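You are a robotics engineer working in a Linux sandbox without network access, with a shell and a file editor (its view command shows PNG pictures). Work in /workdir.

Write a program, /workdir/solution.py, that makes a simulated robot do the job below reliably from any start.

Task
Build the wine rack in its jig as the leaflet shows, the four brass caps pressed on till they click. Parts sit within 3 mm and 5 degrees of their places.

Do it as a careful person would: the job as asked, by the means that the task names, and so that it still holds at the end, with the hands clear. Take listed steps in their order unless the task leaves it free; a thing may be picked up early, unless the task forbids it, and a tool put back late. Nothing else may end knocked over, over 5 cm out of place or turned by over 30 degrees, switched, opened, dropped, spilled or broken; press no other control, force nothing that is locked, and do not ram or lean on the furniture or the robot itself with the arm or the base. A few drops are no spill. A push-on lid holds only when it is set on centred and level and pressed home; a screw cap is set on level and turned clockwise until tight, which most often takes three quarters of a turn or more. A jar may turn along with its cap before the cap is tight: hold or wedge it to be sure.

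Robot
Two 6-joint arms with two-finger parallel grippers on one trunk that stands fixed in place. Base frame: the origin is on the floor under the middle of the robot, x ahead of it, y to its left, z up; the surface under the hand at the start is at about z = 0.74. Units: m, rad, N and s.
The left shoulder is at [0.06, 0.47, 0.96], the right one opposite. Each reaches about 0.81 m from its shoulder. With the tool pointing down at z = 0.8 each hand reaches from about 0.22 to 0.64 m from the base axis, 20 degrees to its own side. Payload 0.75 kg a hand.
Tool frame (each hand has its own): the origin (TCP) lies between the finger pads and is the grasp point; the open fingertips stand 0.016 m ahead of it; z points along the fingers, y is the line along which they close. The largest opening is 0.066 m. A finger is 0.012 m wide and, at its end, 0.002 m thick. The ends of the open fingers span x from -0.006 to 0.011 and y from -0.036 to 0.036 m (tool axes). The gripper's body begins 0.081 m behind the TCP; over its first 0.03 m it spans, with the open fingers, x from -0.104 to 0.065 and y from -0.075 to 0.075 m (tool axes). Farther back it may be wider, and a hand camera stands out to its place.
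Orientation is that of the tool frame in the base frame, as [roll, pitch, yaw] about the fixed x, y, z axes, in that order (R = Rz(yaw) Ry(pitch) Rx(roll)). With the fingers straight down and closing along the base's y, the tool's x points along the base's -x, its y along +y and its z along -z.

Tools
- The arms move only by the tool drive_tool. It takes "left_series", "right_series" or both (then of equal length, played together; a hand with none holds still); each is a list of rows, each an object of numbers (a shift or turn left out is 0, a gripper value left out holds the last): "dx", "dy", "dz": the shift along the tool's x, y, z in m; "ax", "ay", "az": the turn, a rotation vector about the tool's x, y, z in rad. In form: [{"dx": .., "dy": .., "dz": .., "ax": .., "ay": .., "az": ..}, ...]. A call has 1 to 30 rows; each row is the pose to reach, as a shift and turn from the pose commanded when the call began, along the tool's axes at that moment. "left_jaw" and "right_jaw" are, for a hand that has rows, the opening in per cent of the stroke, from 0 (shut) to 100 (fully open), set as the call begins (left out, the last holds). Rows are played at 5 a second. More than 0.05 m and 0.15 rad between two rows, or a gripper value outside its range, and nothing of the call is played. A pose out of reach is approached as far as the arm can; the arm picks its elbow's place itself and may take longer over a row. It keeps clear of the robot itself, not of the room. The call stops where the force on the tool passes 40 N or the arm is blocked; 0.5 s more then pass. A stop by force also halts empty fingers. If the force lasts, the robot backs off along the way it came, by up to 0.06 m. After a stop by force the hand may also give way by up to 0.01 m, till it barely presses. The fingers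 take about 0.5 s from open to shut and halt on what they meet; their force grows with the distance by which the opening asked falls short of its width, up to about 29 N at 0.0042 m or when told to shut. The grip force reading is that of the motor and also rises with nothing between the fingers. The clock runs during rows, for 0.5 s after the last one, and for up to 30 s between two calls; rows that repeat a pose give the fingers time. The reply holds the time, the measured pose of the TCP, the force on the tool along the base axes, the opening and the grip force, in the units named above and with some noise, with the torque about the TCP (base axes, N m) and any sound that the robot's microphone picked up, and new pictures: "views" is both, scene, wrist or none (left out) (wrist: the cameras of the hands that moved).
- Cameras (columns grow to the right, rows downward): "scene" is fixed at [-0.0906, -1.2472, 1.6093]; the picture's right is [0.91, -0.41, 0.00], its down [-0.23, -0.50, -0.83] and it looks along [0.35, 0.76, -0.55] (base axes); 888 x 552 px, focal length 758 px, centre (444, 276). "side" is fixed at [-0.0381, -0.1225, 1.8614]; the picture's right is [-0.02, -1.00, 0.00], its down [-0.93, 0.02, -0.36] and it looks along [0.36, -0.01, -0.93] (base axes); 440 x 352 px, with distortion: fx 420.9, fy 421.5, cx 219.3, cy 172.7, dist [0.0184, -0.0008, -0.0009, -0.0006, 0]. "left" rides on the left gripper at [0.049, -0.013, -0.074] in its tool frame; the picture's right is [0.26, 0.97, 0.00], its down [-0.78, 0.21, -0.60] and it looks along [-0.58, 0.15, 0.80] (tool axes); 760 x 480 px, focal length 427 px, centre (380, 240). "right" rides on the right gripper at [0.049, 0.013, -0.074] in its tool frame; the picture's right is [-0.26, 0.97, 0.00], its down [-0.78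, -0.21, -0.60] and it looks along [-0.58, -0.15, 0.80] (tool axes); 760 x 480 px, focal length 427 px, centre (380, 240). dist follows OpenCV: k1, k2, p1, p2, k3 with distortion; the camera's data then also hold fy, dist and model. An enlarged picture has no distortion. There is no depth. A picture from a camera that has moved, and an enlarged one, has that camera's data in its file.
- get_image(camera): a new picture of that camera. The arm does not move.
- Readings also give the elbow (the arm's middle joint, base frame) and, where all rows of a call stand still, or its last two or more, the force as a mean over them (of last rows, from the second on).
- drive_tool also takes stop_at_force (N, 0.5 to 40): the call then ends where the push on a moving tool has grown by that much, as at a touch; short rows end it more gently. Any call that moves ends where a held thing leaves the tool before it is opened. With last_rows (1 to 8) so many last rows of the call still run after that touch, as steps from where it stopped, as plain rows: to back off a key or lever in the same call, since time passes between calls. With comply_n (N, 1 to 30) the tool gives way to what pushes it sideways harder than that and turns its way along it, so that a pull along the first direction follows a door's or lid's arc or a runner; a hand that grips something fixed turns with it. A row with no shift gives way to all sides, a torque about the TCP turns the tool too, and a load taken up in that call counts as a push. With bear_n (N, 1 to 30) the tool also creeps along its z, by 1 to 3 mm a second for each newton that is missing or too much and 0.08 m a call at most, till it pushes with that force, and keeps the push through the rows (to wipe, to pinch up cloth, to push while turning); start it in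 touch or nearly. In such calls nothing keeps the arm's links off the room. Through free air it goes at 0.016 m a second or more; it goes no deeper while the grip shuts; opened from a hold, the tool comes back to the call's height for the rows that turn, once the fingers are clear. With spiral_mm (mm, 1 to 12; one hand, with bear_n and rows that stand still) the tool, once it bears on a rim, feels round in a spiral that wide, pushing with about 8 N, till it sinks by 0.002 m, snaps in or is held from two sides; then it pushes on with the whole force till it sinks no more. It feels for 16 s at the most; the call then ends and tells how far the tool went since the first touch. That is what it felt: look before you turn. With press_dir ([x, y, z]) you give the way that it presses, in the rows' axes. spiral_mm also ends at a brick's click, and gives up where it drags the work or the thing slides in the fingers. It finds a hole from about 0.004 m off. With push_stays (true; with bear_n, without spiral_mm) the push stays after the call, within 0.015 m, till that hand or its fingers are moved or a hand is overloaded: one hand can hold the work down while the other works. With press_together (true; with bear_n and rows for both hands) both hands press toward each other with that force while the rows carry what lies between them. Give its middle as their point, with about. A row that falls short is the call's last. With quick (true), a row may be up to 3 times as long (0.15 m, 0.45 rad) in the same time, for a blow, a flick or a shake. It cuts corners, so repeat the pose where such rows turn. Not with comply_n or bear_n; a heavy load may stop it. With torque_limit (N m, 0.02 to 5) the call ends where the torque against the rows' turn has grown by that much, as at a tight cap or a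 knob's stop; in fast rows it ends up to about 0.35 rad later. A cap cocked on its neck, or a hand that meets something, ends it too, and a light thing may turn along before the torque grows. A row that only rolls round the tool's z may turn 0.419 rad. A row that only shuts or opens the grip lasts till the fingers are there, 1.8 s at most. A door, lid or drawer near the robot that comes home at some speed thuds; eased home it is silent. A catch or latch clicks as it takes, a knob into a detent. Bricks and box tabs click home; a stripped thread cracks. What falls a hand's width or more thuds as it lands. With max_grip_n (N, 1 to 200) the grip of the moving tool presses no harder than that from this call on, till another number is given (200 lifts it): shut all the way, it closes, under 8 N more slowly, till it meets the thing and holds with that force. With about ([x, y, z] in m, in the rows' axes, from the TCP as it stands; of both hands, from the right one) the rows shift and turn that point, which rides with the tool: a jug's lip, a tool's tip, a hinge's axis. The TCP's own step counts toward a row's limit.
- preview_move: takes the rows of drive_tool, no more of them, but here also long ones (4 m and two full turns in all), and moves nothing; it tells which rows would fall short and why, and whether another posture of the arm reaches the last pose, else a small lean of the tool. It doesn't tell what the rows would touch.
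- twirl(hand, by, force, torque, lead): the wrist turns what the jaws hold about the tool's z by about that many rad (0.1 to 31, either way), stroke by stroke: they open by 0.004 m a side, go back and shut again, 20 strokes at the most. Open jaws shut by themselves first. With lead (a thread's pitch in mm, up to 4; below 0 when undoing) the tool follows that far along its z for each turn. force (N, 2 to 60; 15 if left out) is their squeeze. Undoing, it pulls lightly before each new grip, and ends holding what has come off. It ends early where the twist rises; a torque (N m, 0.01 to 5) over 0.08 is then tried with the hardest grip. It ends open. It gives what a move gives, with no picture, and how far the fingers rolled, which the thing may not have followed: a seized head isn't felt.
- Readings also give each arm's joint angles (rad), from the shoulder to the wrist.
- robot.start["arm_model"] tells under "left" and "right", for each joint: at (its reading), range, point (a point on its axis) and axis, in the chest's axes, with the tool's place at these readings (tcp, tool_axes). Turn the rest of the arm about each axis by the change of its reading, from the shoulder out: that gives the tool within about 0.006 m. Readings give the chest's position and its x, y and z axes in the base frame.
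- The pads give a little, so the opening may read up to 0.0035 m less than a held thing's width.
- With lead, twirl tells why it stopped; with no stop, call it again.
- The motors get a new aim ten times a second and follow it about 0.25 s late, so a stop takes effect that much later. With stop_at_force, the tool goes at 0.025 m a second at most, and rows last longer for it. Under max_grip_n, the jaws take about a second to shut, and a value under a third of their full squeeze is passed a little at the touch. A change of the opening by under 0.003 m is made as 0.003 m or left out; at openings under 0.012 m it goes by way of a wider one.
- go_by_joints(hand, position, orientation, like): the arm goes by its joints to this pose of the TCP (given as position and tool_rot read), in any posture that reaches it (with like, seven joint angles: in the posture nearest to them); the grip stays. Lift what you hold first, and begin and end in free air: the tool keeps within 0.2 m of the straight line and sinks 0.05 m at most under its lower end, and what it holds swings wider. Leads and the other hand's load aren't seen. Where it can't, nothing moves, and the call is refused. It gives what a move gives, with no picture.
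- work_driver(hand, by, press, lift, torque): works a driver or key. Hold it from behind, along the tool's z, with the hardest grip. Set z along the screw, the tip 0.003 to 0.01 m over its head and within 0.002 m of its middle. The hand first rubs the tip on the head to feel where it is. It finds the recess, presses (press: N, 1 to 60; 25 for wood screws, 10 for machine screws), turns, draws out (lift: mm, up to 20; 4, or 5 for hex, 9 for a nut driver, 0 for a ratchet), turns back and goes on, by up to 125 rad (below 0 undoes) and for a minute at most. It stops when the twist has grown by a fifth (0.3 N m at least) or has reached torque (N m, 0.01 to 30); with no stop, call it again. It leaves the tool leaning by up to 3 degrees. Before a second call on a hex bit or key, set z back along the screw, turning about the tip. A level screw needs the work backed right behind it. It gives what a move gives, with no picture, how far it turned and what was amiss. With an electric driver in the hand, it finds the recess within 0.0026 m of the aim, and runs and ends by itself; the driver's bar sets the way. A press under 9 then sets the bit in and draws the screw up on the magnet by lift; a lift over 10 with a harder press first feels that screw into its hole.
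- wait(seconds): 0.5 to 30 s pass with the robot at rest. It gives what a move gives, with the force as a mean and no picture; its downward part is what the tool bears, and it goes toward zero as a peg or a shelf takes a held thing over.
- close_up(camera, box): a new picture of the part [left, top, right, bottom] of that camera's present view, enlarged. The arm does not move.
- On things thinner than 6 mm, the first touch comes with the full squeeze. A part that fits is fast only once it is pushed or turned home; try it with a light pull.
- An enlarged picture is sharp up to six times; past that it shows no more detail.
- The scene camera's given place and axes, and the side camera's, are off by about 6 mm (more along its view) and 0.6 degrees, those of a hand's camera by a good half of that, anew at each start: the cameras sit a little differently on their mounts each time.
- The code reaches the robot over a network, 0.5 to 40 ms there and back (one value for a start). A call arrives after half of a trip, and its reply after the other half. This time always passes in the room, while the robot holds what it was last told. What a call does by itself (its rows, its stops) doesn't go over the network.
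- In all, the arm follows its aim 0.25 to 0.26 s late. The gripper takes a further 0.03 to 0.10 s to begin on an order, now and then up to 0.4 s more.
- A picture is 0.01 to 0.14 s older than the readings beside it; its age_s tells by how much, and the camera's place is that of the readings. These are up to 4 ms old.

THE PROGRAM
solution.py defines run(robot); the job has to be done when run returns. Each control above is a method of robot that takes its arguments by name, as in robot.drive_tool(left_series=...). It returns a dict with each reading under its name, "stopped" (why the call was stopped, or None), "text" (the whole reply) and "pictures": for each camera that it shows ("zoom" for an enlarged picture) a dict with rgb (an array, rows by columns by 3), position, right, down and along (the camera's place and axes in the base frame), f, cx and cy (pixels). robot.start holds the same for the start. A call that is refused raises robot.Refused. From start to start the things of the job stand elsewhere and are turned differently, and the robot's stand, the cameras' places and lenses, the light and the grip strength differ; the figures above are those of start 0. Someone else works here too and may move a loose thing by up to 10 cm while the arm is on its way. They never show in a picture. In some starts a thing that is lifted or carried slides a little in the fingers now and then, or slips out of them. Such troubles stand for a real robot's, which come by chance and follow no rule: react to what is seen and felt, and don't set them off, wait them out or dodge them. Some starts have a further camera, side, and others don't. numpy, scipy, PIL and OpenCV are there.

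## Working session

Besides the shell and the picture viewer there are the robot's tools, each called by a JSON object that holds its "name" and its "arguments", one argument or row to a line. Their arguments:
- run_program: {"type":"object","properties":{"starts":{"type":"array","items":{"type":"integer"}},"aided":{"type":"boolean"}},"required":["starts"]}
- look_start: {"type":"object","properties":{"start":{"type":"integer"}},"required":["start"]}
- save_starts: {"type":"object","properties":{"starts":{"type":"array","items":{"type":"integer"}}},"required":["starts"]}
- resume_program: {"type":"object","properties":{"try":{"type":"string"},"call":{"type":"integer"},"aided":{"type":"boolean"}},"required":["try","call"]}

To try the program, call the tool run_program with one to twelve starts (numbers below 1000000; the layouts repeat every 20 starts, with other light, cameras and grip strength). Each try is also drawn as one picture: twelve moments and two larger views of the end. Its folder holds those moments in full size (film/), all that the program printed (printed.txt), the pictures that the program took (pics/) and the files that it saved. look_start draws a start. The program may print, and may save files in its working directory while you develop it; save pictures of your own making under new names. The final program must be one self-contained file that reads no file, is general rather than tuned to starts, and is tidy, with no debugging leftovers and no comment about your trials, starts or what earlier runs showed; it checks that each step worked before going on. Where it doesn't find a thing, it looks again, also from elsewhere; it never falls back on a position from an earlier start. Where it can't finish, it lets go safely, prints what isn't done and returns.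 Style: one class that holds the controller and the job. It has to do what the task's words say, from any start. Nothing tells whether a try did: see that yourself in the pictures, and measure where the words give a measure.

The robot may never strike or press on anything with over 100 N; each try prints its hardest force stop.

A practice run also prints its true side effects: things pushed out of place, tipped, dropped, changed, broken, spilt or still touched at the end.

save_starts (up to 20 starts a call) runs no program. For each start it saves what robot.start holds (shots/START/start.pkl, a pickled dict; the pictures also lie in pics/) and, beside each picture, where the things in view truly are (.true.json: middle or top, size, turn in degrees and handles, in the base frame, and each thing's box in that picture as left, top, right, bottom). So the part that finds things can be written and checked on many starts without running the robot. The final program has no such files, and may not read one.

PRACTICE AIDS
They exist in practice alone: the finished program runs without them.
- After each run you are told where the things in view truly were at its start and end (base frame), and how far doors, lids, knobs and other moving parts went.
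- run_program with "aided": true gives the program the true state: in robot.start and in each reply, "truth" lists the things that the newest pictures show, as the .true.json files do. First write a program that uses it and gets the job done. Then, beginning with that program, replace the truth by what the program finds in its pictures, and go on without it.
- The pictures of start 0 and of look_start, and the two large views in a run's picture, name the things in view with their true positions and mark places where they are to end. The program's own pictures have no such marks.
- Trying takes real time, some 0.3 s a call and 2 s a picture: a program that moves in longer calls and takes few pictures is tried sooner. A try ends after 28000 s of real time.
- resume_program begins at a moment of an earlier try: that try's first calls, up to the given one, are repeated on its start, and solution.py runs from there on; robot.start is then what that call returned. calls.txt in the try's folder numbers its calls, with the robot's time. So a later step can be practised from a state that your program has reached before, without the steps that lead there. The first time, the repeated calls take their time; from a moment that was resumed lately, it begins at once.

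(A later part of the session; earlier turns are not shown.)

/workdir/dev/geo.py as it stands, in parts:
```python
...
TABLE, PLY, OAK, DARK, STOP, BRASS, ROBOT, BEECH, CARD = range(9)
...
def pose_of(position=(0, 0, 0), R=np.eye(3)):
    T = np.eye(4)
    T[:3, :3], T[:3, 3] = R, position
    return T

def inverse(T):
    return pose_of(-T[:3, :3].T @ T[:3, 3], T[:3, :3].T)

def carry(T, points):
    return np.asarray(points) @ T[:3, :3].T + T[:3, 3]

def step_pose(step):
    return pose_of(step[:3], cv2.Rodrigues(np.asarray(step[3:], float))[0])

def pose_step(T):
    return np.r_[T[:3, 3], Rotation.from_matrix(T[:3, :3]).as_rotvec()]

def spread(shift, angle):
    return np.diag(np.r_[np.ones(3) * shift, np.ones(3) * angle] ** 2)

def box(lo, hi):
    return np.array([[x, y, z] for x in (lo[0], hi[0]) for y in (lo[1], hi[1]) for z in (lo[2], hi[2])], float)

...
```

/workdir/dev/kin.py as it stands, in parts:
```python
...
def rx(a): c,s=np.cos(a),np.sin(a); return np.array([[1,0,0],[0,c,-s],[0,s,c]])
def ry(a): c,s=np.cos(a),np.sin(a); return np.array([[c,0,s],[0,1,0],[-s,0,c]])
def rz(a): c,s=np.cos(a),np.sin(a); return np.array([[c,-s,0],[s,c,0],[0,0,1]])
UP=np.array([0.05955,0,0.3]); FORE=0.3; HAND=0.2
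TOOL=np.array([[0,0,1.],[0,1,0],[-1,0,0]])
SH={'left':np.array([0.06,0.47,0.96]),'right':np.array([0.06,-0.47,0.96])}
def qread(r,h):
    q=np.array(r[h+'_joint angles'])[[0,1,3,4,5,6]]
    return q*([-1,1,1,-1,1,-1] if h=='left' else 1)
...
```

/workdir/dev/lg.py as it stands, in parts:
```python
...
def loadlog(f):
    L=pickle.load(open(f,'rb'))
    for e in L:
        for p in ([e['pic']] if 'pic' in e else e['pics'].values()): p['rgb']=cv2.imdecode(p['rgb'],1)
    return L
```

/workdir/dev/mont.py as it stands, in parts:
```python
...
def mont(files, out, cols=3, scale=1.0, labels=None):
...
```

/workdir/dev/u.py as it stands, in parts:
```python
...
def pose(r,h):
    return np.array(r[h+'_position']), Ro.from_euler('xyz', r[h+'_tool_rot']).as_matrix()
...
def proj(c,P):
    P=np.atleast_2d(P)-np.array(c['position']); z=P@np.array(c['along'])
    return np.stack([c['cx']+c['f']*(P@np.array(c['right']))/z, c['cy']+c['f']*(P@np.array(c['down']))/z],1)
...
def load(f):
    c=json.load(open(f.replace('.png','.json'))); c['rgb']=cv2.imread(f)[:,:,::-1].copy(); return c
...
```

```bash
cd /workdir; cat dev/a5.py dev/a7.py dev/v1.py dev/tr.py dev/lg.py dev/mont.py dev/a6.py; cat solution.py; head -30 dev/a7.out
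```

```text
from a2 import *
def scene_of(s):
    flat=lambda s,a:np.diag(np.array([s,s,1e-6,1e-6,1e-6,a])**2)
    T=truth(s%20); hc=np.mean([t['centre'] for t in T if t['name']=='oak post'],0)
    B=[frame(pose_of((hc[0]-.183,hc[1]-.1,.748)),flat(.003,.001),SH['jig'],kind='jig'),frame(pose_of((hc[0],hc[1],.74)),flat(.0003,.001),SH['holder'],kind='holder')]
    for t in T:
        k=names[t['name']]; c=np.array(t['centre'])
        if k=='post': B.append(frame(pose_of((c[0],c[1],.762)),flat(.0003,1e-6),SH[k],kind=k))
        else: B.append(frame(pose_of(c,turn(2,t['yaw']*DEG)),flat(.0003,.3*DEG),SH[k],kind=k))
    return B
def labels(v,B,step=3):
    W,H=v.size; g=np.mgrid[1:H-1:step,1:W-1:step].reshape(2,-1).T[:,::-1].astype(float)
    ms=[cast(v,g+o,B)[1] for o in ((2,0),(-2,0),(0,2),(0,-2))]; ok=(np.array(ms)==ms[0]).all(0)
    return g[ok].astype(int),ms[0][ok]
if __name__=='__main__':
  np.set_printoptions(precision=2,suppress=True,linewidth=200)
  for s in range(20):
    st=pickle.load(open(f'../shots/{s}/start.pkl','rb')); c=st['pictures']['scene']; B=scene_of(s)
    cam=frame(camera_pose(c),spread(.01,DEG)); v=make_view(c,cam); p0=cam.pose.copy()
    sup=fit([v],B,B,[cam],(14,10,8,5,3)); fit([v],B,B,[cam,B[0]],(5,3))
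    g,m=labels(v,B,2); t=tone(cv2.blur(v.rgb,(3,3)))[g[:,1],g[:,0]]
    r=rays(v,g); o=cam.pose[:3,3]; P=o+r*((.74-o[2])/r[:,2])[:,None]-B[0].pose[:3,3]
    tab=np.median(t[(m==0)&(abs(P[:,0])<.15)&(abs(P[:,1])<.4)&(t[:,1]<0)],0)
    print(s,round(sup,2),pose_step(inverse(p0)@cam.pose)*[1e3,1e3,1e3,57,57,57],(B[0].pose[:2,3]-B[1].pose[:2,3])*1000,'tab',tab,*[f'{n}{np.median(t[m==k],0)-tab}' for k,n in ((1,'ply'),(2,'oak'),(3,'dark'))])
from lg import *; from a5 import scene_of,labels; from v2 import *; from mont import mont; from u import pose
import sys,time
np.set_printoptions(precision=1,suppress=True,linewidth=160)
SH=shapes(); FS={s:finger_shape(s) for s in (-1,1)}
B,_,_,_=pickle.load(open('s1.pkl','rb'))
for b in B: b.shape=SH[b.kind]
B[0].pose=pose_of((.415,-.135,.748))
def localise(s):
    L=loadlog(f'../runs/006_start{s}/log.pkl'); out=[]; st=[]
    for h in ('right','left'):
        hand=frame(np.eye(4),spread(.006,3.5*DEG)); p=load(f'../runs/006_start{s}/pics/000_{h}.png')
        cam=frame(MOUNTS[h].copy(),spread(.0025,.3*DEG),parent=hand,cast=table_tone(p['rgb']))
        fing=[frame(pose_of((0,k*.033,0)),shape=FS[k],parent=hand) for k in (-1,1)]
        v=make_view(p,cam); search(v,fing,fing,[cam]); fit([v],fing,fing,[cam],(10,6,4),prior=[MOUNTS[h]]); print(h,(cam.pose-MOUNTS[h])[:3,3]*1e3)
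        for e in L:
            if e['h']!=h or e['tag'] not in('pose','step'): continue
            t=time.time(); T=pose_of(*pose(e['r'],h)); v=make_view(e['pic'],cam); best=(-1,)
            for k in range(3):
                hand.pose=T.copy(); sc=search(v,B,B+fing,[hand]); o={}; sup=fit([v],B,B+fing,[hand],(10,6,4,3),prior=[T],out=o)
                if sup>best[0]: best=(sup,sc,hand.pose.copy(),o)
                if sup>.55: break
            sup,sc,hand.pose,o=best
            d=hand.pose@inverse(T)
            if '-v' in sys.argv: print(h[0],e['tag'],k,round(sc,2),round(sup,2),o['n'],round(o['rms'],2),(hand.pose-T)[:3,3]*1e3,pose_step(d)[3:]/DEG,pose_step(inverse(T)@hand.pose)[3:]/DEG,round(time.time()-t,1))
            out.append(dict(h=h,r=e['r'],tag=e['tag'],T=hand.pose.copy(),sup=sup,cov=o['cov'],mount=cam.pose,pic=e['pic'],cast=cam.cast))
            if sup>.5:
                g,m=labels(v,B+fing,6); t=tone(cv2.blur(v.rgb,(2,2)))[g[:,1],g[:,0]]-cam.cast
                r=rays(v,g); oo=world(cam)[:3,3]; P=oo+r*((.74-oo[2])/r[:,2])[:,None]
                m[(m==0)&~((P[:,0]>.24)&(P[:,0]<.6)&(abs(P[:,1]+.15)<.45)&(r[:,2]<0))]=-1
                st.append((t,m))
    return out,st
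if __name__=='__main__':
  for s in (0,20):
    out,st=localise(s); pickle.dump(([{k:v for k,v in o.items() if k!='pic'} for o in out],st),open(f'loc{s}.pkl','wb')); print(s,np.sort([o['sup'] for o in out]).round(2).tolist())
from geo import *
from scipy.linalg import block_diag
from u import load
def edges_simple(view,s,reach,K=3):
    pr=profiles(view,s,reach); t=tone(pr)
    d=(t[:,2:]-t[:,:-2])[:,1:-1]*[1,2.,1]
    st=np.linalg.norm(d,axis=2)  # offsets -reach-1..reach+1
    peak=(st[:,1:-1]>=st[:,:-2])&(st[:,1:-1]>st[:,2:])
    sc=np.where(peak,st[:,1:-1],0)
    k=np.argsort(-sc,1)[:,:K]; r=np.arange(len(k))[:,None]
    g=np.linalg.norm(pr[:,2:]-pr[:,:-2],axis=2)[:,1:-1]
    # subpixel: centroid of linear gradient
    w=np.stack([g[r,np.clip(k+1+o,0,g.shape[1]-1)] for o in (-1,0,1)],-1)**2
    off=k-reach+(w[...,2]-w[...,0])/np.maximum(w.sum(-1),1e-6)
    return off,np.clip((sc[r,k]-.04)/.15,0,1)
def fit(views,bodies,occ,free,reaches=(12,6,3),gap=7,verbose=False):
    prior=[f.pose.copy() for f in free]; info=block_diag(*[np.linalg.inv(f.cov) for f in free])
    for reach in reaches:
        S=[samples(v,bodies,occ,gap) for v in views]
        M=[edges_simple(v,s,reach) for v,s in zip(views,S) if len(s.point)]
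        J=np.concatenate([np.einsum('ij,ijk->ik',s.normal,jacobian(v,s,bodies,free)) for v,s in zip(views,S)])
        off=np.concatenate([m[0] for m in M]); q=np.concatenate([m[1] for m in M])
        x0=np.concatenate([pose_step(inverse(p)@f.pose) for p,f in zip(prior,free)]); x=np.zeros(len(x0))
        for sig in np.geomspace(reach*.7,max(.7,reach/5),8):
            r=off-(J@x)[:,None]; w=q*np.exp(-.5*(r/sig)**2); w=w/(w.sum(1,keepdims=True)+.2)
            W=w.sum(1)/max(sig,1)**2; y=(w*off).sum(1)/max(sig,1)**2
            H=(J*W[:,None]).T@J+info; x=np.linalg.solve(H,J.T@y-info@x0)
        for i,f in enumerate(free): f.pose=f.pose@step_pose(x[6*i:6*i+6])
        if verbose: print(reach,len(J),'support',w.sum(1).mean().round(2),'rms',np.sqrt((w*r*r).sum()/w.sum()).round(2))
    return w.sum(1).mean()
def draw(view,bodies,occ,k=1,gap=4):
    s=samples(view,bodies,occ,gap); im=np.clip(view.rgb*1.3,0,255).astype(np.uint8)[:,:,::-1].copy()
    if k!=1: im=cv2.resize(im,None,fx=k,fy=k,interpolation=cv2.INTER_CUBIC)
    for p in (s.pixel+.5)*k-.5:
        x,y=np.round(p).astype(int)
        if 0<=y<im.shape[0] and 0<=x<im.shape[1]: im[y,x]=(255,255,0)
    return im
import json,glob,pickle,numpy as np
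def truth(s):
    T={}
    for f in glob.glob(f'/workdir/shots/{s}/pics/*.true.json'):
        for t in json.load(open(f))['things']:
            T[(t['name'],tuple(t['centre']))]=t
    return list(T.values())
if __name__=='__main__':
  for s in range(20):
    T=truth(s); st=pickle.load(open(f'/workdir/shots/{s}/start.pkl','rb'))
    print('---',s,len(T), 'chest',st['chest position'],st['chest axes'][0],'scene',st['pictures']['scene']['position'],st['pictures']['scene']['f'],st['pictures']['left']['f'],st['pictures']['right']['f'], 'L',st['left_position'],'R',st['right_position'])
    T.sort(key=lambda t:(t['name'],t['centre'][1]))
    ab={'oak rail':'R','oak cross bar':'X','dark cross bar':'D','dark key bar':'K','oak post':'P'}
    print(' '.join(f"{ab.get(t['name'],t['name'])}({t['centre'][0]:.3f},{t['centre'][1]:.3f},{t['yaw']:.0f})" for t in T), set(t['foot_top_z'][0] for t in T))
import pickle,cv2,numpy as np
def loadlog(f):
    L=pickle.load(open(f,'rb'))
    for e in L:
        for p in ([e['pic']] if 'pic' in e else e['pics'].values()): p['rgb']=cv2.imdecode(p['rgb'],1)
    return L
import sys, cv2, numpy as np
def mont(files, out, cols=3, scale=1.0, labels=None):
    ims=[cv2.imread(f) if isinstance(f,str) else f for f in files]
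    h=max(i.shape[0] for i in ims); w=max(i.shape[1] for i in ims)
    rows=(len(ims)+cols-1)//cols
    M=np.zeros((rows*h,cols*w,3),np.uint8)
    for k,i in enumerate(ims):
        i=i.copy()
        if labels: cv2.putText(i,str(labels[k]),(5,22),0,0.7,(0,255,255),2)
        M[k//cols*h:k//cols*h+i.shape[0],k%cols*w:k%cols*w+i.shape[1]]=i
    if scale!=1: M=cv2.resize(M,None,fx=scale,fy=scale,interpolation=cv2.INTER_AREA if scale<1 else cv2.INTER_CUBIC)
    cv2.imwrite(out,M)
if __name__=='__main__':
    mont(sys.argv[4:],sys.argv[1],int(sys.argv[2]),float(sys.argv[3]),labels=[f.split('/')[-1][:14] for f in sys.argv[4:]])
from lg import *; from dims import *; from v2 import *; from mont import mont
import v1
np.set_printoptions(precision=1,suppress=True,linewidth=160)
build=lambda d:{s:finger_shape(s,d) for s in (-1,1)}
SH=build(F)
def simple_dark(v,s,reach):
    o,q=find_edges(v,s,reach); return o,q*(s.sides[:,:1]!=s.sides[:,1:])
sets=[]
for s in range(20):
    st=pickle.load(open(f'../shots/{s}/start.pkl','rb'))
    for h in ('left','right'): sets.append((h,[(st['pictures'][h],st[h+'_width'])],table_tone(st['pictures'][h]['rgb'])))
for s in (0,20):
    L=loadlog(f'../runs/006_start{s}/log.pkl')
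    for h in ('left','right'): sets.append((h,[(e['pic'],e['r'][h+'_width']) for e in L if e['tag']=='jaw' and e['h']==h][:5],table_tone(load(f'../runs/006_start{s}/pics/000_{h}.png')['rgb'])))
# every picture gets its own pair of fingers, far apart in the world
views=[];bodies=[];free=[];k=0
for h,ps,tt in sets:
    cam=frame(MOUNTS[h].copy(),spread(.0025,.3*DEG),cast=tt); free.append(cam)
    for p,w in ps:
        v=make_view(p,cam); v.fingers=[frame(pose_of((0,s*w/2,0)),shape=SH[s],kind=s) for s in (-1,1)]; views.append(v)
for v in views[:40]+views[40::5]: p=[v.camera.pose.copy()]; print(round(search(v,v.fingers,v.fingers,[v.camera]),2),round(fit([v],v.fingers,v.fingers,[v.camera],(10,6),prior=p),2),end='; ')
d=dict(F); keys=list(d)
prior=[MOUNTS[h] for h,_,_ in sets]; info=block_diag(*[np.linalg.inv(f.cov) for f in free],np.eye(len(keys))/5.**2)
for reach in (10,8,6,4,3):
    SH=build(d); S2=[build({**d,k:d[k]+.01}) for k in keys]; Js=[];M=[]
    for v in views:
        for b in v.fingers: b.shape=SH[b.kind]
        s=samples(v,v.fingers,v.fingers,6); M.append(simple_dark(v,s,reach)); base=repoint(v,s,v.fingers,SH)
        Js.append(np.c_[np.einsum('ij,ijk->ik',s.normal,jacobian(v,s,v.fingers,free)),np.array([((repoint(v,s,v.fingers,x)-base)*s.normal).sum(1)/.01 for x in S2]).T])
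    J=np.concatenate(Js); off=np.concatenate([m[0] for m in M]); q=np.concatenate([m[1] for m in M])
    x0=np.r_[np.concatenate([pose_step(inverse(p)@f.pose) for p,f in zip(prior,free)]),np.zeros(len(keys))]; x=np.zeros(len(x0))
    for sig in np.geomspace(reach*.7,max(.8,reach/5),10):
        r=off-(J@x)[:,None]; w=q*np.exp(-.5*(r/sig)**2); w=w/(w.sum(1,keepdims=True)+.2)
        W=w.sum(1)/max(sig,2)**2; y=(w*off).sum(1)/max(sig,2)**2
        H=(J*W[:,None]).T@J+info; x=np.linalg.solve(H,J.T@y-info@x0)
    for i,f in enumerate(free): f.pose=f.pose@step_pose(x[6*i:6*i+6])
    for k,u in zip(keys,x[6*len(free):]): d[k]+=u
    print(reach,len(J),w.sum(1).mean().round(2),np.sqrt((w*r*r).sum()/w.sum()).round(2),{k:round(float(u),2) for k,u in d.items()})
E_=np.array([np.r_[(f.pose[:3,3]-p[:3,3])*1e3,pose_step(inverse(p)@f.pose)[3:]/DEG] for p,f in zip(prior,free)])
print(E_[:40].mean(0),E_[:40].std(0)); print(E_[:2],E_[40:]); print(np.sqrt(np.diag(np.linalg.inv(H)))[-12:]*np.r_[[1e3]*3,[57]*3,[1]*6])
mont([draw(v,v.fingers,v.fingers,1,3) for v in (views[3],views[40],views[47],views[49])],'m1.png',2)

print(np.array([t for _,_,t in sets]).round(2).tolist()); pickle.dump([f.pose for f in free],open('mounts.pkl','wb'))import sys; sys.path.insert(0,'/workdir/dev')
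from u import *
from kin import *
def run(robot):
    log=[]; rng=np.random.default_rng(1)
    def keep(h,r,tag):
        p=robot.get_image(camera=h)['pictures'][h]
        ok,buf=cv2.imencode('.png',p['rgb']); p=dict(p); p['rgb']=buf
        log.append(dict(h=h,tag=tag,r={k:v for k,v in r.items() if k not in('pictures','text')},pic=p))
    def outside(h,r,tag,P):
        ps={}
        for cam in ('scene','side'):
            p=zoom(robot,cam,robot.start['pictures'][cam],P,2.0 if cam=='scene' else 1.6); p=dict(p); p['rgb']=cv2.imencode('.png',p['rgb'])[1]; ps[cam]=p
        log.append(dict(h=h,tag=tag,r={k:v for k,v in r.items() if k not in('pictures','text')},pics=ps))
    park={'left':[0.12,0.25,1.05],'right':[0.12,-0.25,1.05]}
    for h,other in (('right','left'),('left','right')):
        go(robot,other,park[other],down(0.8 if other=='right' else -0.8),False)
        if h=='right': go(robot,h,[0.36,-0.14,0.80],down(0),False)
        else: go(robot,h,[0.36,0.0,0.82],down(-1.2),False)
        for jaw in (100,80,60,45,30,15,0,100):
            r=robot.drive_tool(**{h+'_series':[{'dx':0}]*4,h+'_jaw':jaw}); keep(h,r,'jaw'); print(h,jaw,r[h+'_width'],r[h+'_grip_force'])
        if h=='right':
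            for k,(yaw,tilt) in enumerate([(0,0),(0.8,0),(1.6,0),(2.4,0),(3.0,0),(-0.8,0),(-1.6,0),(0.3,-0.9),(1.9,-0.9)]):
                P=np.array([0.42,-0.2,0.83+0.05*(tilt!=0)]); R=down(yaw,(0,tilt,0))
                r=go(robot,h,P,R,False); outside(h,r,'hand',P-0.1*R[:,2]); keep(h,r,'pose')
        n=0
        while n<36:
            P=np.array([rng.uniform(.27,.48),rng.uniform(-.5,-.05) if h=='right' else rng.uniform(-.05,.3),rng.uniform(.83,.95)])
            yaw=rng.uniform(-np.pi,np.pi); a=rng.uniform(0,2*np.pi); t=rng.uniform(0,.6)
            R=down(yaw,(t*np.cos(a),t*np.sin(a),0)); q=ik(h,P,R)
            if q is None or abs(q[5])>2.7 or abs(q[3])>1.4 or q[2]<.6 or q[4]<.25: continue
            look=R@[-.45,0,.89]; g=P+look*(.75-P[2])/look[2]
            if not(.3<g[0]<.52 and -.45<g[1]<.2) or (P[0]>.42 and P[1]>-.2 and P[1]<.12 and P[2]<.93): continue
            try: r=go(robot,h,P,R,False)
            except robot.Refused as e: print(e); continue
            keep(h,r,'pose'); n+=1
            if n%6==0:
                for d in ([0,0,.035],[0,0,-.035],[.02,0,0],[-.02,0,0],[0,.02,0],[0,-.02,0]):
                    t=R.T@d; r=robot.drive_tool(**{h+'_series':[dict(dx=t[0],dy=t[1],dz=t[2])]*2})
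                    if n%12==0: keep(h,r,'step')
    pickle.dump(log,open('log.pkl','wb'))
right [-2.3 -4.  -0.3]
r pose 0 0.49 0.68 416 0.63 [ 0.   3.  -1.8] [-0.3 -0.3  2.3] [ 0.4 -0.4 -2.3] 0.4
r pose 0 0.5 0.67 409 0.6 [-1.3  4.4 -2.2] [-0.3 -1.7  2.1] [ 1.6 -1.  -2. ] 0.5
r pose 0 0.47 0.66 454 0.62 [-2.   4.1 -2.1] [ 0.9 -1.8  2.1] [ 1.9 -0.8 -2.1] 0.5
r pose 0 0.54 0.7 233 0.53 [-2.1  3.2 -2.3] [ 1.9 -1.1  2.1] [ 2.1 -0.4 -2.1] 0.4
r pose 0 0.51 0.71 212 0.63 [-2.5  1.7 -1.9] [ 2.5 -0.4  1.7] [ 2.4  0.1 -1.8] 0.4
r pose 0 0.41 0.63 429 0.55 [ 0.8  3.1 -2.1] [-0.5  0.9  1.9] [ 1.   0.2 -1.9] 0.5
r pose 0 0.42 0.58 702 0.6 [-0.2  1.9 -1.8] [0.7 1.2 1.9] [ 1.2  0.6 -1.9] 0.6
r pose 0 0.44 0.69 418 0.53 [-3.3  4.  -2.4] [-2.1 -1.   0. ] [ 1.6 -0.6 -1.6] 0.5
r pose 0 0.5 0.68 728 0.52 [-4.   3.7 -2.7] [-0.8 -1.6  1.4] [ 1.8  0.  -1.5] 0.4
r pose 0 0.48 0.69 476 0.55 [-0.1  3.6 -1.1] [ 0.  -0.3  2.4] [ 0.4 -0.  -2.4] 0.4
r pose 0 0.6 0.71 1150 0.49 [-1.4  3.6 -1.1] [-0.2 -0.9  2.1] [ 1.7 -0.1 -1.5] 0.5
r pose 0 0.57 0.7 1430 0.51 [ 0.4 -0.2  1.1] [-0.8 -2.4  1.9] [ 2.3  0.1 -2.2] 0.5
r pose 0 0.52 0.7 1074 0.59 [-2.6  0.7 -1. ] [1.1 0.5 2.2] [ 2.   0.3 -1.6] 0.7
r pose 0 0.5 0.7 738 0.57 [-2.7  5.  -2.1] [ 0.3 -1.1  2.3] [ 1.4 -0.9 -2. ] 0.5
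r pose 0 0.54 0.67 803 0.51 [-1.1  2.5 -0.4] [0.  1.2 2.2] [ 0.8  0.6 -2.3] 0.5
r pose 0 0.43 0.63 755 0.5 [ 0.6  1.2 -2.1] [0.1 1.5 1.8] [ 0.8  0.7 -2.1] 0.4
r pose 0 0.51 0.7 532 0.63 [ 1.6  4.2 -1.1] [-0.9 -0.1  2.1] [ 1.2 -0.2 -1.9] 0.3
r pose 0 0.54 0.7 565 0.51 [-3.   4.4 -1.1] [ 1.  -1.5  2. ] [ 1.8 -0.9 -1.9] 0.4
r pose 0 0.45 0.65 823 0.62 [-2.   1.4 -0.9] [ 1.7 -2.6  1.1] [ 2.4  0.2 -2.3] 0.5
r pose 0 0.44 0.6 674 0.48 [-1.6  2.  -2.6] [1.1 2.3 1.3] [ 1.1  0.9 -2.5] 0.6
r pose 0 0.34 0.58 638 0.45 [-1.8  3.  -1.9] [-0.6  2.   1.6] [ 1.4  0.8 -2. ] 0.6
r step 0 0.36 0.6 670 0.47 [-2.4  3.3 -1.8] [-0.4  1.7  1.8] [ 1.1  0.8 -2.1] 0.5
r step 0 0.35 0.6 709 0.47 [-2.2  3.7 -0.8] [-0.3  1.7  1.9] [ 1.   0.9 -2.2] 0.5
r step 0 0.37 0.6 645 0.47 [-2.8  2.8 -1.5] [-0.3  1.6  1.8] [ 1.   0.9 -2.1] 0.4
r step 0 0.35 0.59 677 0.45 [-2.4  3.6 -1.3] [-0.4  1.7  1.9] [ 1.   0.8 -2.2] 0.5
r step 0 0.37 0.61 780 0.53 [-2.7  3.1 -0.6] [-0.3  1.7  1.9] [ 1.   0.9 -2.2] 0.5
r step 0 0.35 0.6 678 0.43 [-2.4  3.6 -1.3] [-0.3  1.7  1.8] [ 1.   0.9 -2.2] 0.4
r pose 0 0.51 0.68 618 0.57 [ 1.7  4.6 -0.3] [-1.1 -0.6  2. ] [ 1.1 -0.4 -2.1] 0.4
r pose 0 0.54 0.68 679 0.59 [-1.6  1.5 -0.6] [ 1.8 -2.   1.6] [ 2.4  0.4 -2. ] 0.4
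```

View /workdir/start0/pics/000_scene.png

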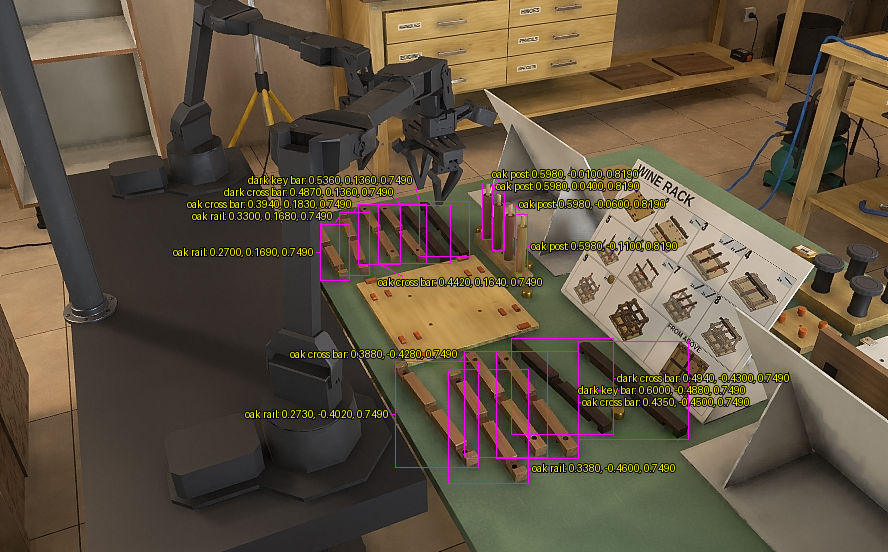

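```bash
cd /workdir/dev; cat > a8.py <<'EOF'
import pickle,numpy as np
from geo import *
from kin import *
from u import pose
np.set_printoptions(precision=2,suppress=True,linewidth=200)
def joints(h,q):
    R=rz(q[0]); ax=[np.array([0,0,1.]),R[:,1]]; pt=[SH[h],SH[h]]
    R=R@ry(q[1]); e=SH[h]+R@UP; ax.append(R[:,1]); pt.append(e); R=R@ry(q[2]-np.pi/2); w=e+R[:,0]*FORE
    ax.append(R[:,0]); pt.append(w); R=R@rx(q[3]); ax.append(R[:,1]); pt.append(w); R=R@ry(q[4]); ax.append(R[:,0]); pt.append(w)
    R=R@rx(q[5]); return np.array(ax),np.array(pt),pose_of(w+R[:,0]*HAND,R@TOOL),e,w
def feats(h,q,T):
    ax,pt,_,e,w=joints(h,q); R=T[:3,:3]; p=T[:3,3]
    J=np.r_[R.T@np.cross(ax,p-pt).T,R.T@ax.T]
    G=np.array([0,0,-1.])
    masses=[(0.8,(SH[h]+e)/2,2),(0.7,(e+w)/2,3),(0.9,w+.07*R[:,2],6)]
    tau=np.array([sum(m*9.81*np.dot(ax[j],np.cross(c-pt[j],G)) for m,c,n in masses if j<n) for j in range(6)])
    return J,tau
for s in (0,20):
  out,_=pickle.load(open(f'loc{s}.pkl','rb'))
  for h in ('right','left'):
    O=[o for o in out if o['h']==h and o['sup']>.5]
    Y=[];Js=[];taus=[];Cs=[];qs=[]
    for o in O:
        T=pose_of(*pose(o['r'],h)); q=qread(o['r'],h); J,tau=feats(h,q,T); Y.append(pose_step(inverse(T)@o['T'])); Js.append(J); taus.append(tau); Cs.append(o['cov']); qs.append(q)
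    Y=np.array(Y); qs=np.array(qs); sc=np.r_[[1e3]*3,[57.3]*3]
    print(s,h,len(O),'raw mean',Y.mean(0)*sc,'std',Y.std(0)*sc,'meas sd',np.median([np.sqrt(np.diag(c)) for c in Cs],0)*sc)
    def run(name,build):
        A=np.array([build(J,t,q,o) for J,t,q,o in zip(Js,taus,qs,O)]); W=np.array([np.linalg.inv(np.linalg.cholesky(c*4+spread(.0003,.002))) for c in Cs])
        AW=(W@A).reshape(-1,A.shape[2]); yW=(W@Y[...,None]).ravel()
        x=np.linalg.solve(AW.T@AW+np.eye(A.shape[2]),AW.T@yW); r=Y-A@x
        print('  ',name,'res',r.std(0)*sc,'x',x)
        return r
    tool=lambda: np.diag([.003]*3+[.01]*3)
    def base(o):
        T=pose_of(*pose(o['r'],h)); R=T[:3,:3]; p=T[:3,3]-[.4,0,.75]
        return np.r_[np.c_[R.T*.002,R.T@np.cross(np.eye(3),p).T*.003],np.c_[np.zeros((3,3)),R.T*.003]]
    run('tool',lambda J,t,q,o:np.c_[tool()*5])
    run('joint',lambda J,t,q,o:np.c_[J*.02])
    run('joint+tool',lambda J,t,q,o:np.c_[J*.02,tool()])
    run('joint+sag+tool',lambda J,t,q,o:np.c_[J*.02,J*t*[0,.003,.003,.01,.01,0],tool()])
    run('+sign',lambda J,t,q,o:np.c_[J*.02,J*t*[0,.003,.003,.01,.01,0],J*np.tanh(t/.05)*.005,tool()])
    r=run('+base',lambda J,t,q,o:np.c_[J*.02,J*t*[0,.003,.003,.01,.01,0],J*np.tanh(t/.05)*.005,tool(),base(o)])
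    r=run('+harm',lambda J,t,q,o:np.c_[J*.02,J*t*[0,.003,.003,.01,.01,0],J*np.sin(q)*.005,J*np.cos(q)*.005,tool(),base(o)])
EOF
python a8.py
```

```text
0 right 63 raw mean [-1.13  1.47  0.59  1.52 -0.02 -2.05] std [2.74 1.92 1.01 0.51 0.58 0.27] meas sd [0.09 0.15 0.12 0.05 0.04 0.02]
   tool res [2.74 1.92 1.01 0.51 0.58 0.27] x [-0.08  0.1   0.03  0.54  0.01 -0.72]
   joint res [0.87 0.97 0.83 0.26 0.31 0.25] x [ 0.27  0.    0.09  0.2  -0.57 -1.72]
   joint+tool res [0.93 0.93 0.88 0.25 0.28 0.23] x [ 0.17 -0.02  0.07  0.37 -0.51 -1.35 -0.23  0.45  0.14  2.69  0.19 -0.84]
   joint+sag+tool res [0.88 0.75 0.66 0.28 0.27 0.16] x [ 0.19 -0.57  0.1   0.32 -0.39 -1.41  0.    0.42 -0.05  3.09  0.95  0.   -0.27  0.46  0.54  2.6   0.18 -0.75]
   +sign res [0.87 0.76 0.65 0.26 0.27 0.16] x [ 0.2  -0.55  0.1   0.31 -0.38 -1.44  0.    0.45 -0.04  1.   -0.36  0.    0.   -0.14  0.02  0.65  0.55 -0.22 -0.28  0.45  0.54  2.62  0.16 -0.68]
   +base res [0.54 0.57 0.39 0.17 0.16 0.16] x [ 0.07 -0.12 -0.59  0.32 -0.11 -1.6   0.    0.19 -0.14  0.44 -0.12  0.    0.   -0.03 -0.15  0.13  0.13 -0.21 -0.37  0.34  0.01  2.64  0.14 -0.88 -1.92 -0.8  -2.17 -0.63  0.98 -0.93]
   +harm res [0.51 0.53 0.38 0.16 0.16 0.15] x [ 0.25  0.39 -1.13  0.28  0.01 -1.62  0.   -0.02  0.24 -0.08 -0.16  0.   -1.04 -0.13  0.46 -0.46 -0.62 -0.27 -0.17 -0.63 -0.12  0.19 -0.12 -0.02 -0.35  0.35 -0.13  2.66  0.13 -0.88 -2.46 -1.23 -2.33
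 -0.83  1.25 -1.08]
0 left 54 raw mean [ 0.43  1.01  2.45 -0.5   0.66  1.52] std [6.15 7.1  2.76 2.39 2.21 0.24] meas sd [0.09 0.13 0.1  0.04 0.03 0.02]
   tool res [6.15 7.1  2.76 2.39 2.21 0.24] x [-0.03  0.1   0.15 -0.14  0.32  0.57]
   joint res [1.13 1.82 0.99 0.26 0.27 0.2 ] x [ 0.97  1.14 -1.72 -0.58  3.33  2.58]
   joint+tool res [1.26 1.47 0.87 0.27 0.26 0.21] x [ 0.97  0.87 -1.51 -0.64  3.36  1.94 -0.61  0.14  0.54 -2.03  0.52  1.25]
   joint+sag+tool res [1.16 1.31 0.76 0.27 0.27 0.2 ] x [ 0.98  1.14 -0.95 -0.64  3.4   1.98  0.   -0.25 -1.2  -1.11  2.04  0.   -0.65  0.08  0.56 -1.96  0.52  1.14]
   +sign res [1.16 1.3  0.76 0.27 0.27 0.2 ] x [ 0.97  1.07 -0.88 -0.63  3.41  1.96  0.   -0.25 -1.24 -0.06  1.19  0.    0.    0.27 -0.22 -0.4   0.32  0.08 -0.65  0.06  0.57 -1.94  0.52  1.16]
   +base res [0.37 0.42 0.4  0.12 0.13 0.17] x [ 0.46  0.22 -0.37 -0.66  2.97  1.33  0.   -0.06  0.26  1.26  0.71  0.    0.    0.06 -0.09 -0.15 -0.13  0.08 -0.47 -0.27  0.26 -2.15  0.32  0.79  3.58 -0.35 -0.2   0.26 -0.18 -2.27]
   +harm res [0.35 0.38 0.41 0.11 0.12 0.16] x [ 0.52  0.2  -0.2  -0.67  2.66  1.34  0.   -0.09 -0.08  0.33 -0.1   0.   -0.03 -0.5  -0.27 -0.51  0.74 -0.36 -0.39  0.37  0.79  0.05  1.54  0.07 -0.46 -0.27  0.16 -2.12  0.31  0.81  3.43 -0.23 -0.7
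  0.49  0.12 -2.22]
20 right 63 raw mean [-0.93  1.44  0.47  1.41 -0.45 -2.03] std [2.8  2.02 0.99 0.52 0.57 0.19] meas sd [0.09 0.14 0.12 0.05 0.04 0.02]
   tool res [2.8  2.02 0.99 0.52 0.57 0.19] x [-0.07  0.1   0.02  0.5  -0.14 -0.71]
   joint res [0.86 0.9  0.89 0.27 0.27 0.16] x [ 0.25 -0.08  0.16  0.25 -0.64 -1.74]
   joint+tool res [0.9  0.9  0.86 0.26 0.27 0.15] x [ 0.18 -0.02  0.09  0.37 -0.54 -1.53 -0.16  0.43  0.07  2.5  -0.54 -0.45]
   joint+sag+tool res [0.87 0.76 0.67 0.29 0.26 0.1 ] x [ 0.2  -0.49  0.13  0.34 -0.46 -1.5   0.    0.38 -0.05  2.17  0.63  0.   -0.2   0.44  0.37  2.41 -0.55 -0.51]
   +sign res [0.85 0.77 0.66 0.27 0.26 0.1 ] x [ 0.2  -0.48  0.12  0.33 -0.45 -1.45  0.    0.4  -0.03  0.22 -0.62  0.    0.   -0.12  0.03  0.61  0.53 -0.07 -0.2   0.43  0.37  2.44 -0.57 -0.59]
   +base res [0.37 0.41 0.33 0.15 0.14 0.09] x [ 0.06  0.07 -0.69  0.37 -0.17 -1.58  0.    0.05 -0.08 -0.36 -0.39  0.    0.    0.02 -0.17 -0.01  0.06 -0.03 -0.31  0.32 -0.19  2.47 -0.61 -0.94 -2.21 -1.06 -2.52 -1.03  1.14 -1.01]
   +harm res [0.35 0.39 0.33 0.15 0.14 0.09] x [ 0.04  0.21 -0.9   0.4  -0.16 -1.6   0.   -0.04  0.04 -0.68 -0.31  0.   -0.22  0.05  0.03 -0.15  0.01 -0.04  0.28  0.02 -0.04 -0.12 -0.01  0.1  -0.3   0.32 -0.23  2.47 -0.62 -0.93 -2.43 -1.25 -2.6
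 -1.13  1.22 -1.07]
20 left 54 raw mean [ 0.75  1.17  1.48 -0.1   0.49  1.75] std [6.13 7.   2.84 2.37 2.21 0.18] meas sd [0.09 0.13 0.1  0.04 0.03 0.02]
   tool res [6.13 7.   2.84 2.37 2.21 0.18] x [-0.01  0.11  0.09 -0.    0.26  0.65]
   joint res [1.19 1.58 0.79 0.23 0.25 0.13] x [ 0.97  1.02 -1.67 -0.63  3.36  2.79]
   joint+tool res [1.34 1.33 0.75 0.23 0.25 0.13] x [ 0.96  0.84 -1.5  -0.65  3.35  2.21 -0.49  0.21  0.3  -1.31  0.26  1.12]
   joint+sag+tool res [1.2  1.13 0.69 0.25 0.27 0.1 ] x [ 0.96  1.07 -0.79 -0.64  3.37  2.18  0.   -0.19 -1.49 -1.56  1.76  0.   -0.53  0.13  0.24 -1.23  0.26  1.1 ]
   +sign res [1.18 1.12 0.69 0.25 0.28 0.09] x [ 0.96  1.   -0.72 -0.63  3.39  2.18  0.   -0.18 -1.55 -0.92  0.51  0.    0.    0.25 -0.18 -0.24  0.48 -0.07 -0.53  0.12  0.25 -1.2   0.26  1.09]
   +base res [0.21 0.19 0.32 0.09 0.09 0.05] x [ 0.46  0.14 -0.28 -0.68  2.97  1.56  0.   -0.02 -0.04  0.18  0.09  0.    0.    0.03 -0.07  0.02 -0.02  0.01 -0.36 -0.2  -0.09 -1.4   0.05  0.73  3.44 -0.16 -0.63  0.6  -0.01 -2.28]
   +harm res [0.21 0.2  0.31 0.09 0.09 0.05] x [ 0.51  0.06 -0.4  -0.7   2.92  1.57  0.    0.08  0.2  -0.23 -0.22  0.    0.2  -0.21 -0.12 -0.48  0.18 -0.11 -0.09  0.01 -0.17  0.06  0.38  0.02 -0.36 -0.21 -0.05 -1.39  0.05  0.74  3.42 -0.11 -0.67
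  0.61 -0.   -2.28]
```

```bash
cd /workdir/dev; cat > a9.py <<'EOF'
import pickle,numpy as np
from geo import *
np.set_printoptions(precision=3,suppress=True,linewidth=200)
T=[];M=[]
for s in (0,20):
    _,st=pickle.load(open(f'loc{s}.pkl','rb'))
    T+= [t for t,m in st]; M+=[m for t,m in st]
T=np.concatenate(T); M=np.concatenate(M)
for k,n in enumerate('TABLE PLY OAK DARK STOP BRASS ROBOT BEECH'.split()):
    t=T[M==k]
    if len(t): print(n,len(t),*[np.percentile(t[:,i],[2,16,50,84,98]).round(2) for i in range(3)], np.corrcoef(t.T)[[0,0,1],[1,2,2]].round(2))
EOF
python a9.py
cat > a10.py <<'EOF'
from lg import *; from geo import *; from kin import *; from u import pose,proj; from mont import mont
L=loadlog('../runs/006_start0/log.pkl'); ims=[]
BOX=[((-.03,-.06,-.16),(.035,.06,-.068)),((-.107,-.025,-.15),(-.03,.025,-.075)),((.035,-.0,-.1),(.066,.028,-.064))]
for e in L:
    if e['tag']!='hand': continue
    T=pose_of(*pose(e['r'],'right'))@step_pose([0,0,0,.026,0,-.035]); p=e['pics']['scene']; im=np.clip(p['rgb'][:,:,::-1]*1.8,0,255).astype(np.uint8).copy()
    for lo,hi in BOX:
        c=box(lo,hi); uv=proj(p,carry(T,c))
        for i in range(8):
            for b in (1,2,4):
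                if not i&b: cv2.line(im,tuple(uv[i].astype(int)),tuple(uv[i|b].astype(int)),(0,255,255),1)
    c=proj(p,carry(T,[[0,0,-.1]]))[0].astype(int); ims.append(im[max(c[1]-200,0):c[1]+170,max(c[0]-200,0):c[0]+200])
mont(ims,'m1.png',3)
EOF
python a10.py
```

```text
TABLE 456703 [-0.71 -0.37 -0.09  0.13  0.3 ] [-0.06 -0.02 -0.    0.03  0.06] [-0.07 -0.03  0.01  0.05  0.16] [-0.06  0.11 -0.31]
PLY 422429 [-0.1   0.3   0.47  0.57  0.68] [0.25 0.3  0.32 0.34 0.36] [-0.3  -0.26 -0.22 -0.18 -0.03] [-0.37  0.32 -0.78]
OAK 220016 [-1.03 -0.47  0.06  0.22  0.46] [0.23 0.36 0.4  0.43 0.47] [-0.31 -0.17 -0.1  -0.04  0.12] [-0.11  0.61 -0.59]
DARK 72781 [-1.59 -1.18 -0.58 -0.38  0.03] [0.08 0.21 0.3  0.35 0.41] [-0.14 -0.03  0.11  0.18  0.33] [-0.09  0.72 -0.11]
STOP 12481 [-0.97 -0.5  -0.1   0.13  0.34] [0.58 0.7  0.76 0.81 0.89] [-0.7  -0.47 -0.33 -0.19  0.05] [-0.46  0.68 -0.77]
BRASS 2081 [-1.01 -0.71 -0.25  0.14  0.89] [0.19 0.26 0.33 0.38 0.41] [-0.94 -0.79 -0.61 -0.45 -0.21] [ 0.14  0.77 -0.19]
ROBOT 724599 [-1.42 -1.   -0.66 -0.28  0.48] [0.01 0.08 0.15 0.22 0.31] [-0.1   0.09  0.21  0.31  0.37] [-0.24  0.09 -0.67]
BEECH 217 [-0.07  0.13  0.28  0.43  0.71] [0.24 0.31 0.35 0.38 0.4 ] [-0.2  -0.16 -0.13 -0.06  0.04] [-0.6   0.47 -0.87]
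```

View /workdir/dev/m1.png

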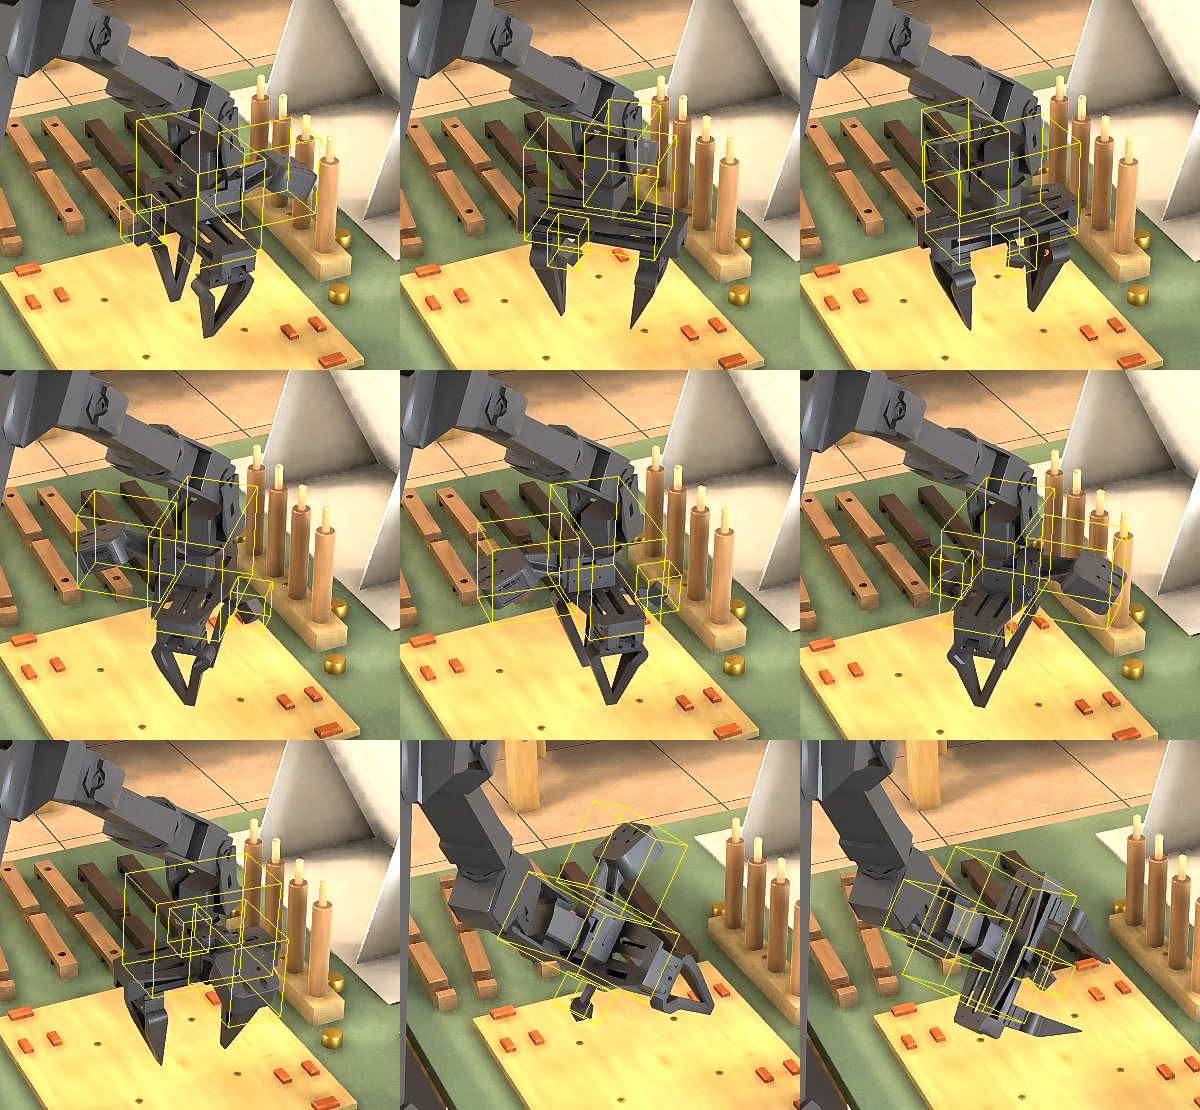

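```bash
cd /workdir/dev; cat > a11.py <<'EOF'
import pickle,numpy as np,cv2
from u import *; from mont import mont
np.set_printoptions(precision=4,suppress=True,linewidth=200)
st=pickle.load(open('../shots/0/start.pkl','rb')); print(st.keys()); print(st['arm_model']['right']); print({k:v for k,v in st['pictures']['right'].items() if k!='rgb'})
ims=[]
for s in range(20):
    st=pickle.load(open(f'../shots/{s}/start.pkl','rb')); print(s,st['chest position'],st['chest axes'][0],list(st['pictures']),st['left_position'],st['right_position'],st['pictures']['left']['f'])
    p=st['pictures']['scene']
    g=np.mgrid[0.95:-0.1:-.003,0.7:-0.8:-.003].reshape(2,-1).T; uv=proj(p,np.c_[g,np.full(len(g),.745)]).reshape(350,-1,2).astype(np.float32)
    ims.append(np.clip(cv2.remap(p['rgb'],uv,None,1)[:,:,::-1]*1.3,0,255).astype(np.uint8))
mont(ims[:12],'m1.png',3,labels=list(range(12)))
EOF
python a11.py
```

```text
dict_keys(['stopped', 'text', 'time', 'left_position', 'left_tool_rot', 'left_contact_force', 'left_wrist_torque', 'left_width', 'left_grip_force', 'left_joint angles', 'left_elbow', 'right_position', 'right_tool_rot', 'right_contact_force', 'right_wrist_torque', 'right_width', 'right_grip_force', 'right_joint angles', 'right_elbow', 'chest position', 'chest axes', 'pictures', 'arm_model'])
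{'at': [0.71733, 0.16336, 0.0, 1.42419, 0.0007, 1.56748, 0.7114], 'range': [[-3.05433, 3.05433], [-1.81514, 1.22173], [0.0, 0.0], [0.03491, 3.10669], [-3.05433, 3.05433], [-1.8326, 2.19911], [-3.05433, 3.05433]], 'point': [[0.06, -0.47, -0.048], [0.06, -0.47, 0.0], [0.06, -0.47, 0.0], [0.1411, -0.3993, 0.2863], [0.2917, -0.2678, 0.283], [0.3671, -0.2021, 0.2813], [0.366, -0.203, 0.1765]], 'axis': [[0.0, 0.0, 1.0], [-0.6574, 0.7535, 0.0], [0.0, 0.0, 0.0], [-0.6574, 0.7535, 0.0], [0.7534, 0.6573, -0.0168], [-0.6574, 0.7535, 0.0007], [-0.0106, -0.0083, -0.9999]], 'slides': [False, False, False, False, False, False, False], 'tcp': [0.365, -0.2037, 0.0815], 'tool_axes': [[-0.9999, -0.0051, 0.0098], [-0.0052, 1.0, -0.0082], [-0.0098, -0.0083, -0.9999]]}
{'position': array([ 0.3173, -0.1907,  1.115 ]), 'right': array([ 0.2491,  0.9684, -0.0105]), 'down': array([ 0.7839, -0.1953,  0.5894]), 'along': array([ 0.5688, -0.1551, -0.8077]), 'f': 426.8, 'cx': 380.0, 'cy': 240.0, 'age_s': 0.111}
0 [-0.0001, -0.0001, 0.9599] [1.0, 0.0004, 0.0] ['scene', 'right', 'left', 'side'] [0.3364, 0.1104, 0.9764] [0.365, -0.2037, 1.0415] 426.8
1 [0.0001, 0.0, 0.9602] [1.0, 0.0, 0.0] ['scene', 'right', 'left', 'side'] [0.3271, 0.1367, 1.0342] [0.2676, -0.1116, 1.0754] 426.8
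2 [0.0, 0.0, 0.96] [1.0, 0.0, 0.0] ['scene', 'right', 'left', 'side'] [0.3542, 0.358, 1.0038] [0.3459, -0.0702, 1.0189] 426.8
3 [-0.0002, 0.0001, 0.96] [1.0, 0.0, 0.0] ['scene', 'right', 'left', 'side'] [0.3166, 0.1592, 1.0369] [0.333, -0.1198, 1.0015] 426.8
4 [0.0, -0.0001, 0.9601] [1.0, 0.0004, 0.0] ['scene', 'right', 'left', 'side'] [0.3651, 0.2037, 1.0493] [0.337, -0.108, 1.0083] 426.8
5 [-0.0001, 0.0, 0.9601] [1.0, 0.0, 0.0] ['scene', 'right', 'left', 'side'] [0.2723, 0.0991, 1.0703] [0.4033, -0.237, 0.9945] 426.8
6 [0.0001, -0.0, 0.9601] [1.0, 0.0004, 0.0] ['scene', 'right', 'left', 'side'] [0.3365, 0.1103, 1.0259] [0.3137, -0.1653, 1.0709] 426.8
7 [0.0, 0.0001, 0.9602] [1.0, 0.0, 0.0] ['scene', 'right', 'left', 'side'] [0.352, 0.2262, 1.0751] [0.3265, -0.137, 1.0104] 426.8
8 [-0.0, -0.0001, 0.96] [1.0, 0.0, 0.0] ['scene', 'right', 'left', 'side'] [0.3383, 0.1045, 0.9908] [0.3735, -0.1874, 1.0099] 426.8
9 [-0.0001, 0.0, 0.96] [1.0, 0.0, 0.0] ['scene', 'right', 'left', 'side'] [0.325, 0.1417, 1.0492] [0.3253, -0.1419, 1.0578] 426.8
10 [-0.0002, 0.0, 0.9601] [1.0, 0.0004, 0.0] ['scene', 'right', 'left', 'side'] [0.453, 0.3476, 1.0249] [0.288, -0.0321, 1.0537] 426.8
11 [0.0001, 0.0001, 0.96] [1.0, 0.0, 0.0] ['scene', 'right', 'left', 'side'] [0.2635, 0.1226, 1.0767] [0.3169, -0.1586, 1.0291] 426.8
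12 [-0.0001, 0.0, 0.96] [1.0, 0.0004, 0.0] ['scene', 'right', 'left', 'side'] [0.3389, 0.1022, 1.011] [0.3711, -0.1927, 1.0284] 426.8
13 [0.0001, 0.0, 0.9599] [1.0, 0.0, 0.0] ['scene', 'right', 'left', 'side'] [0.3274, 0.1353, 1.0093] [0.3599, -0.2135, 1.0491] 426.8
14 [-0.0002, -0.0, 0.9601] [1.0, 0.0004, 0.0] ['scene', 'right', 'left', 'side'] [0.3396, 0.2439, 1.0795] [0.2839, -0.0586, 1.0308] 426.8
15 [-0.0, 0.0001, 0.9599] [1.0, 0.0004, 0.0] ['scene', 'right', 'left', 'side'] [0.3272, 0.1363, 1.0618] [0.349, -0.2307, 1.0781] 426.8
16 [0.0001, 0.0001, 0.9603] [1.0, 0.0004, 0.0] ['scene', 'right', 'left', 'side'] [0.3574, 0.3504, 0.9982] [0.3522, -0.0341, 0.9721] 426.8
17 [-0.0, 0.0001, 0.96] [1.0, 0.0, 0.0] ['scene', 'right', 'left', 'side'] [0.3523, 0.2264, 1.0743] [0.335, -0.1131, 0.9965] 426.8
18 [0.0001, 0.0, 0.96] [1.0, 0.0, 0.0] ['scene', 'right', 'left', 'side'] [0.3309, 0.1259, 1.0013] [0.3261, -0.137, 1.0295] 426.8
19 [0.0, -0.0, 0.9601] [1.0, 0.0004, 0.0] ['scene', 'right', 'left', 'side'] [0.2782, 0.0822, 1.0579] [0.3358, -0.113, 1.0336] 426.8
```

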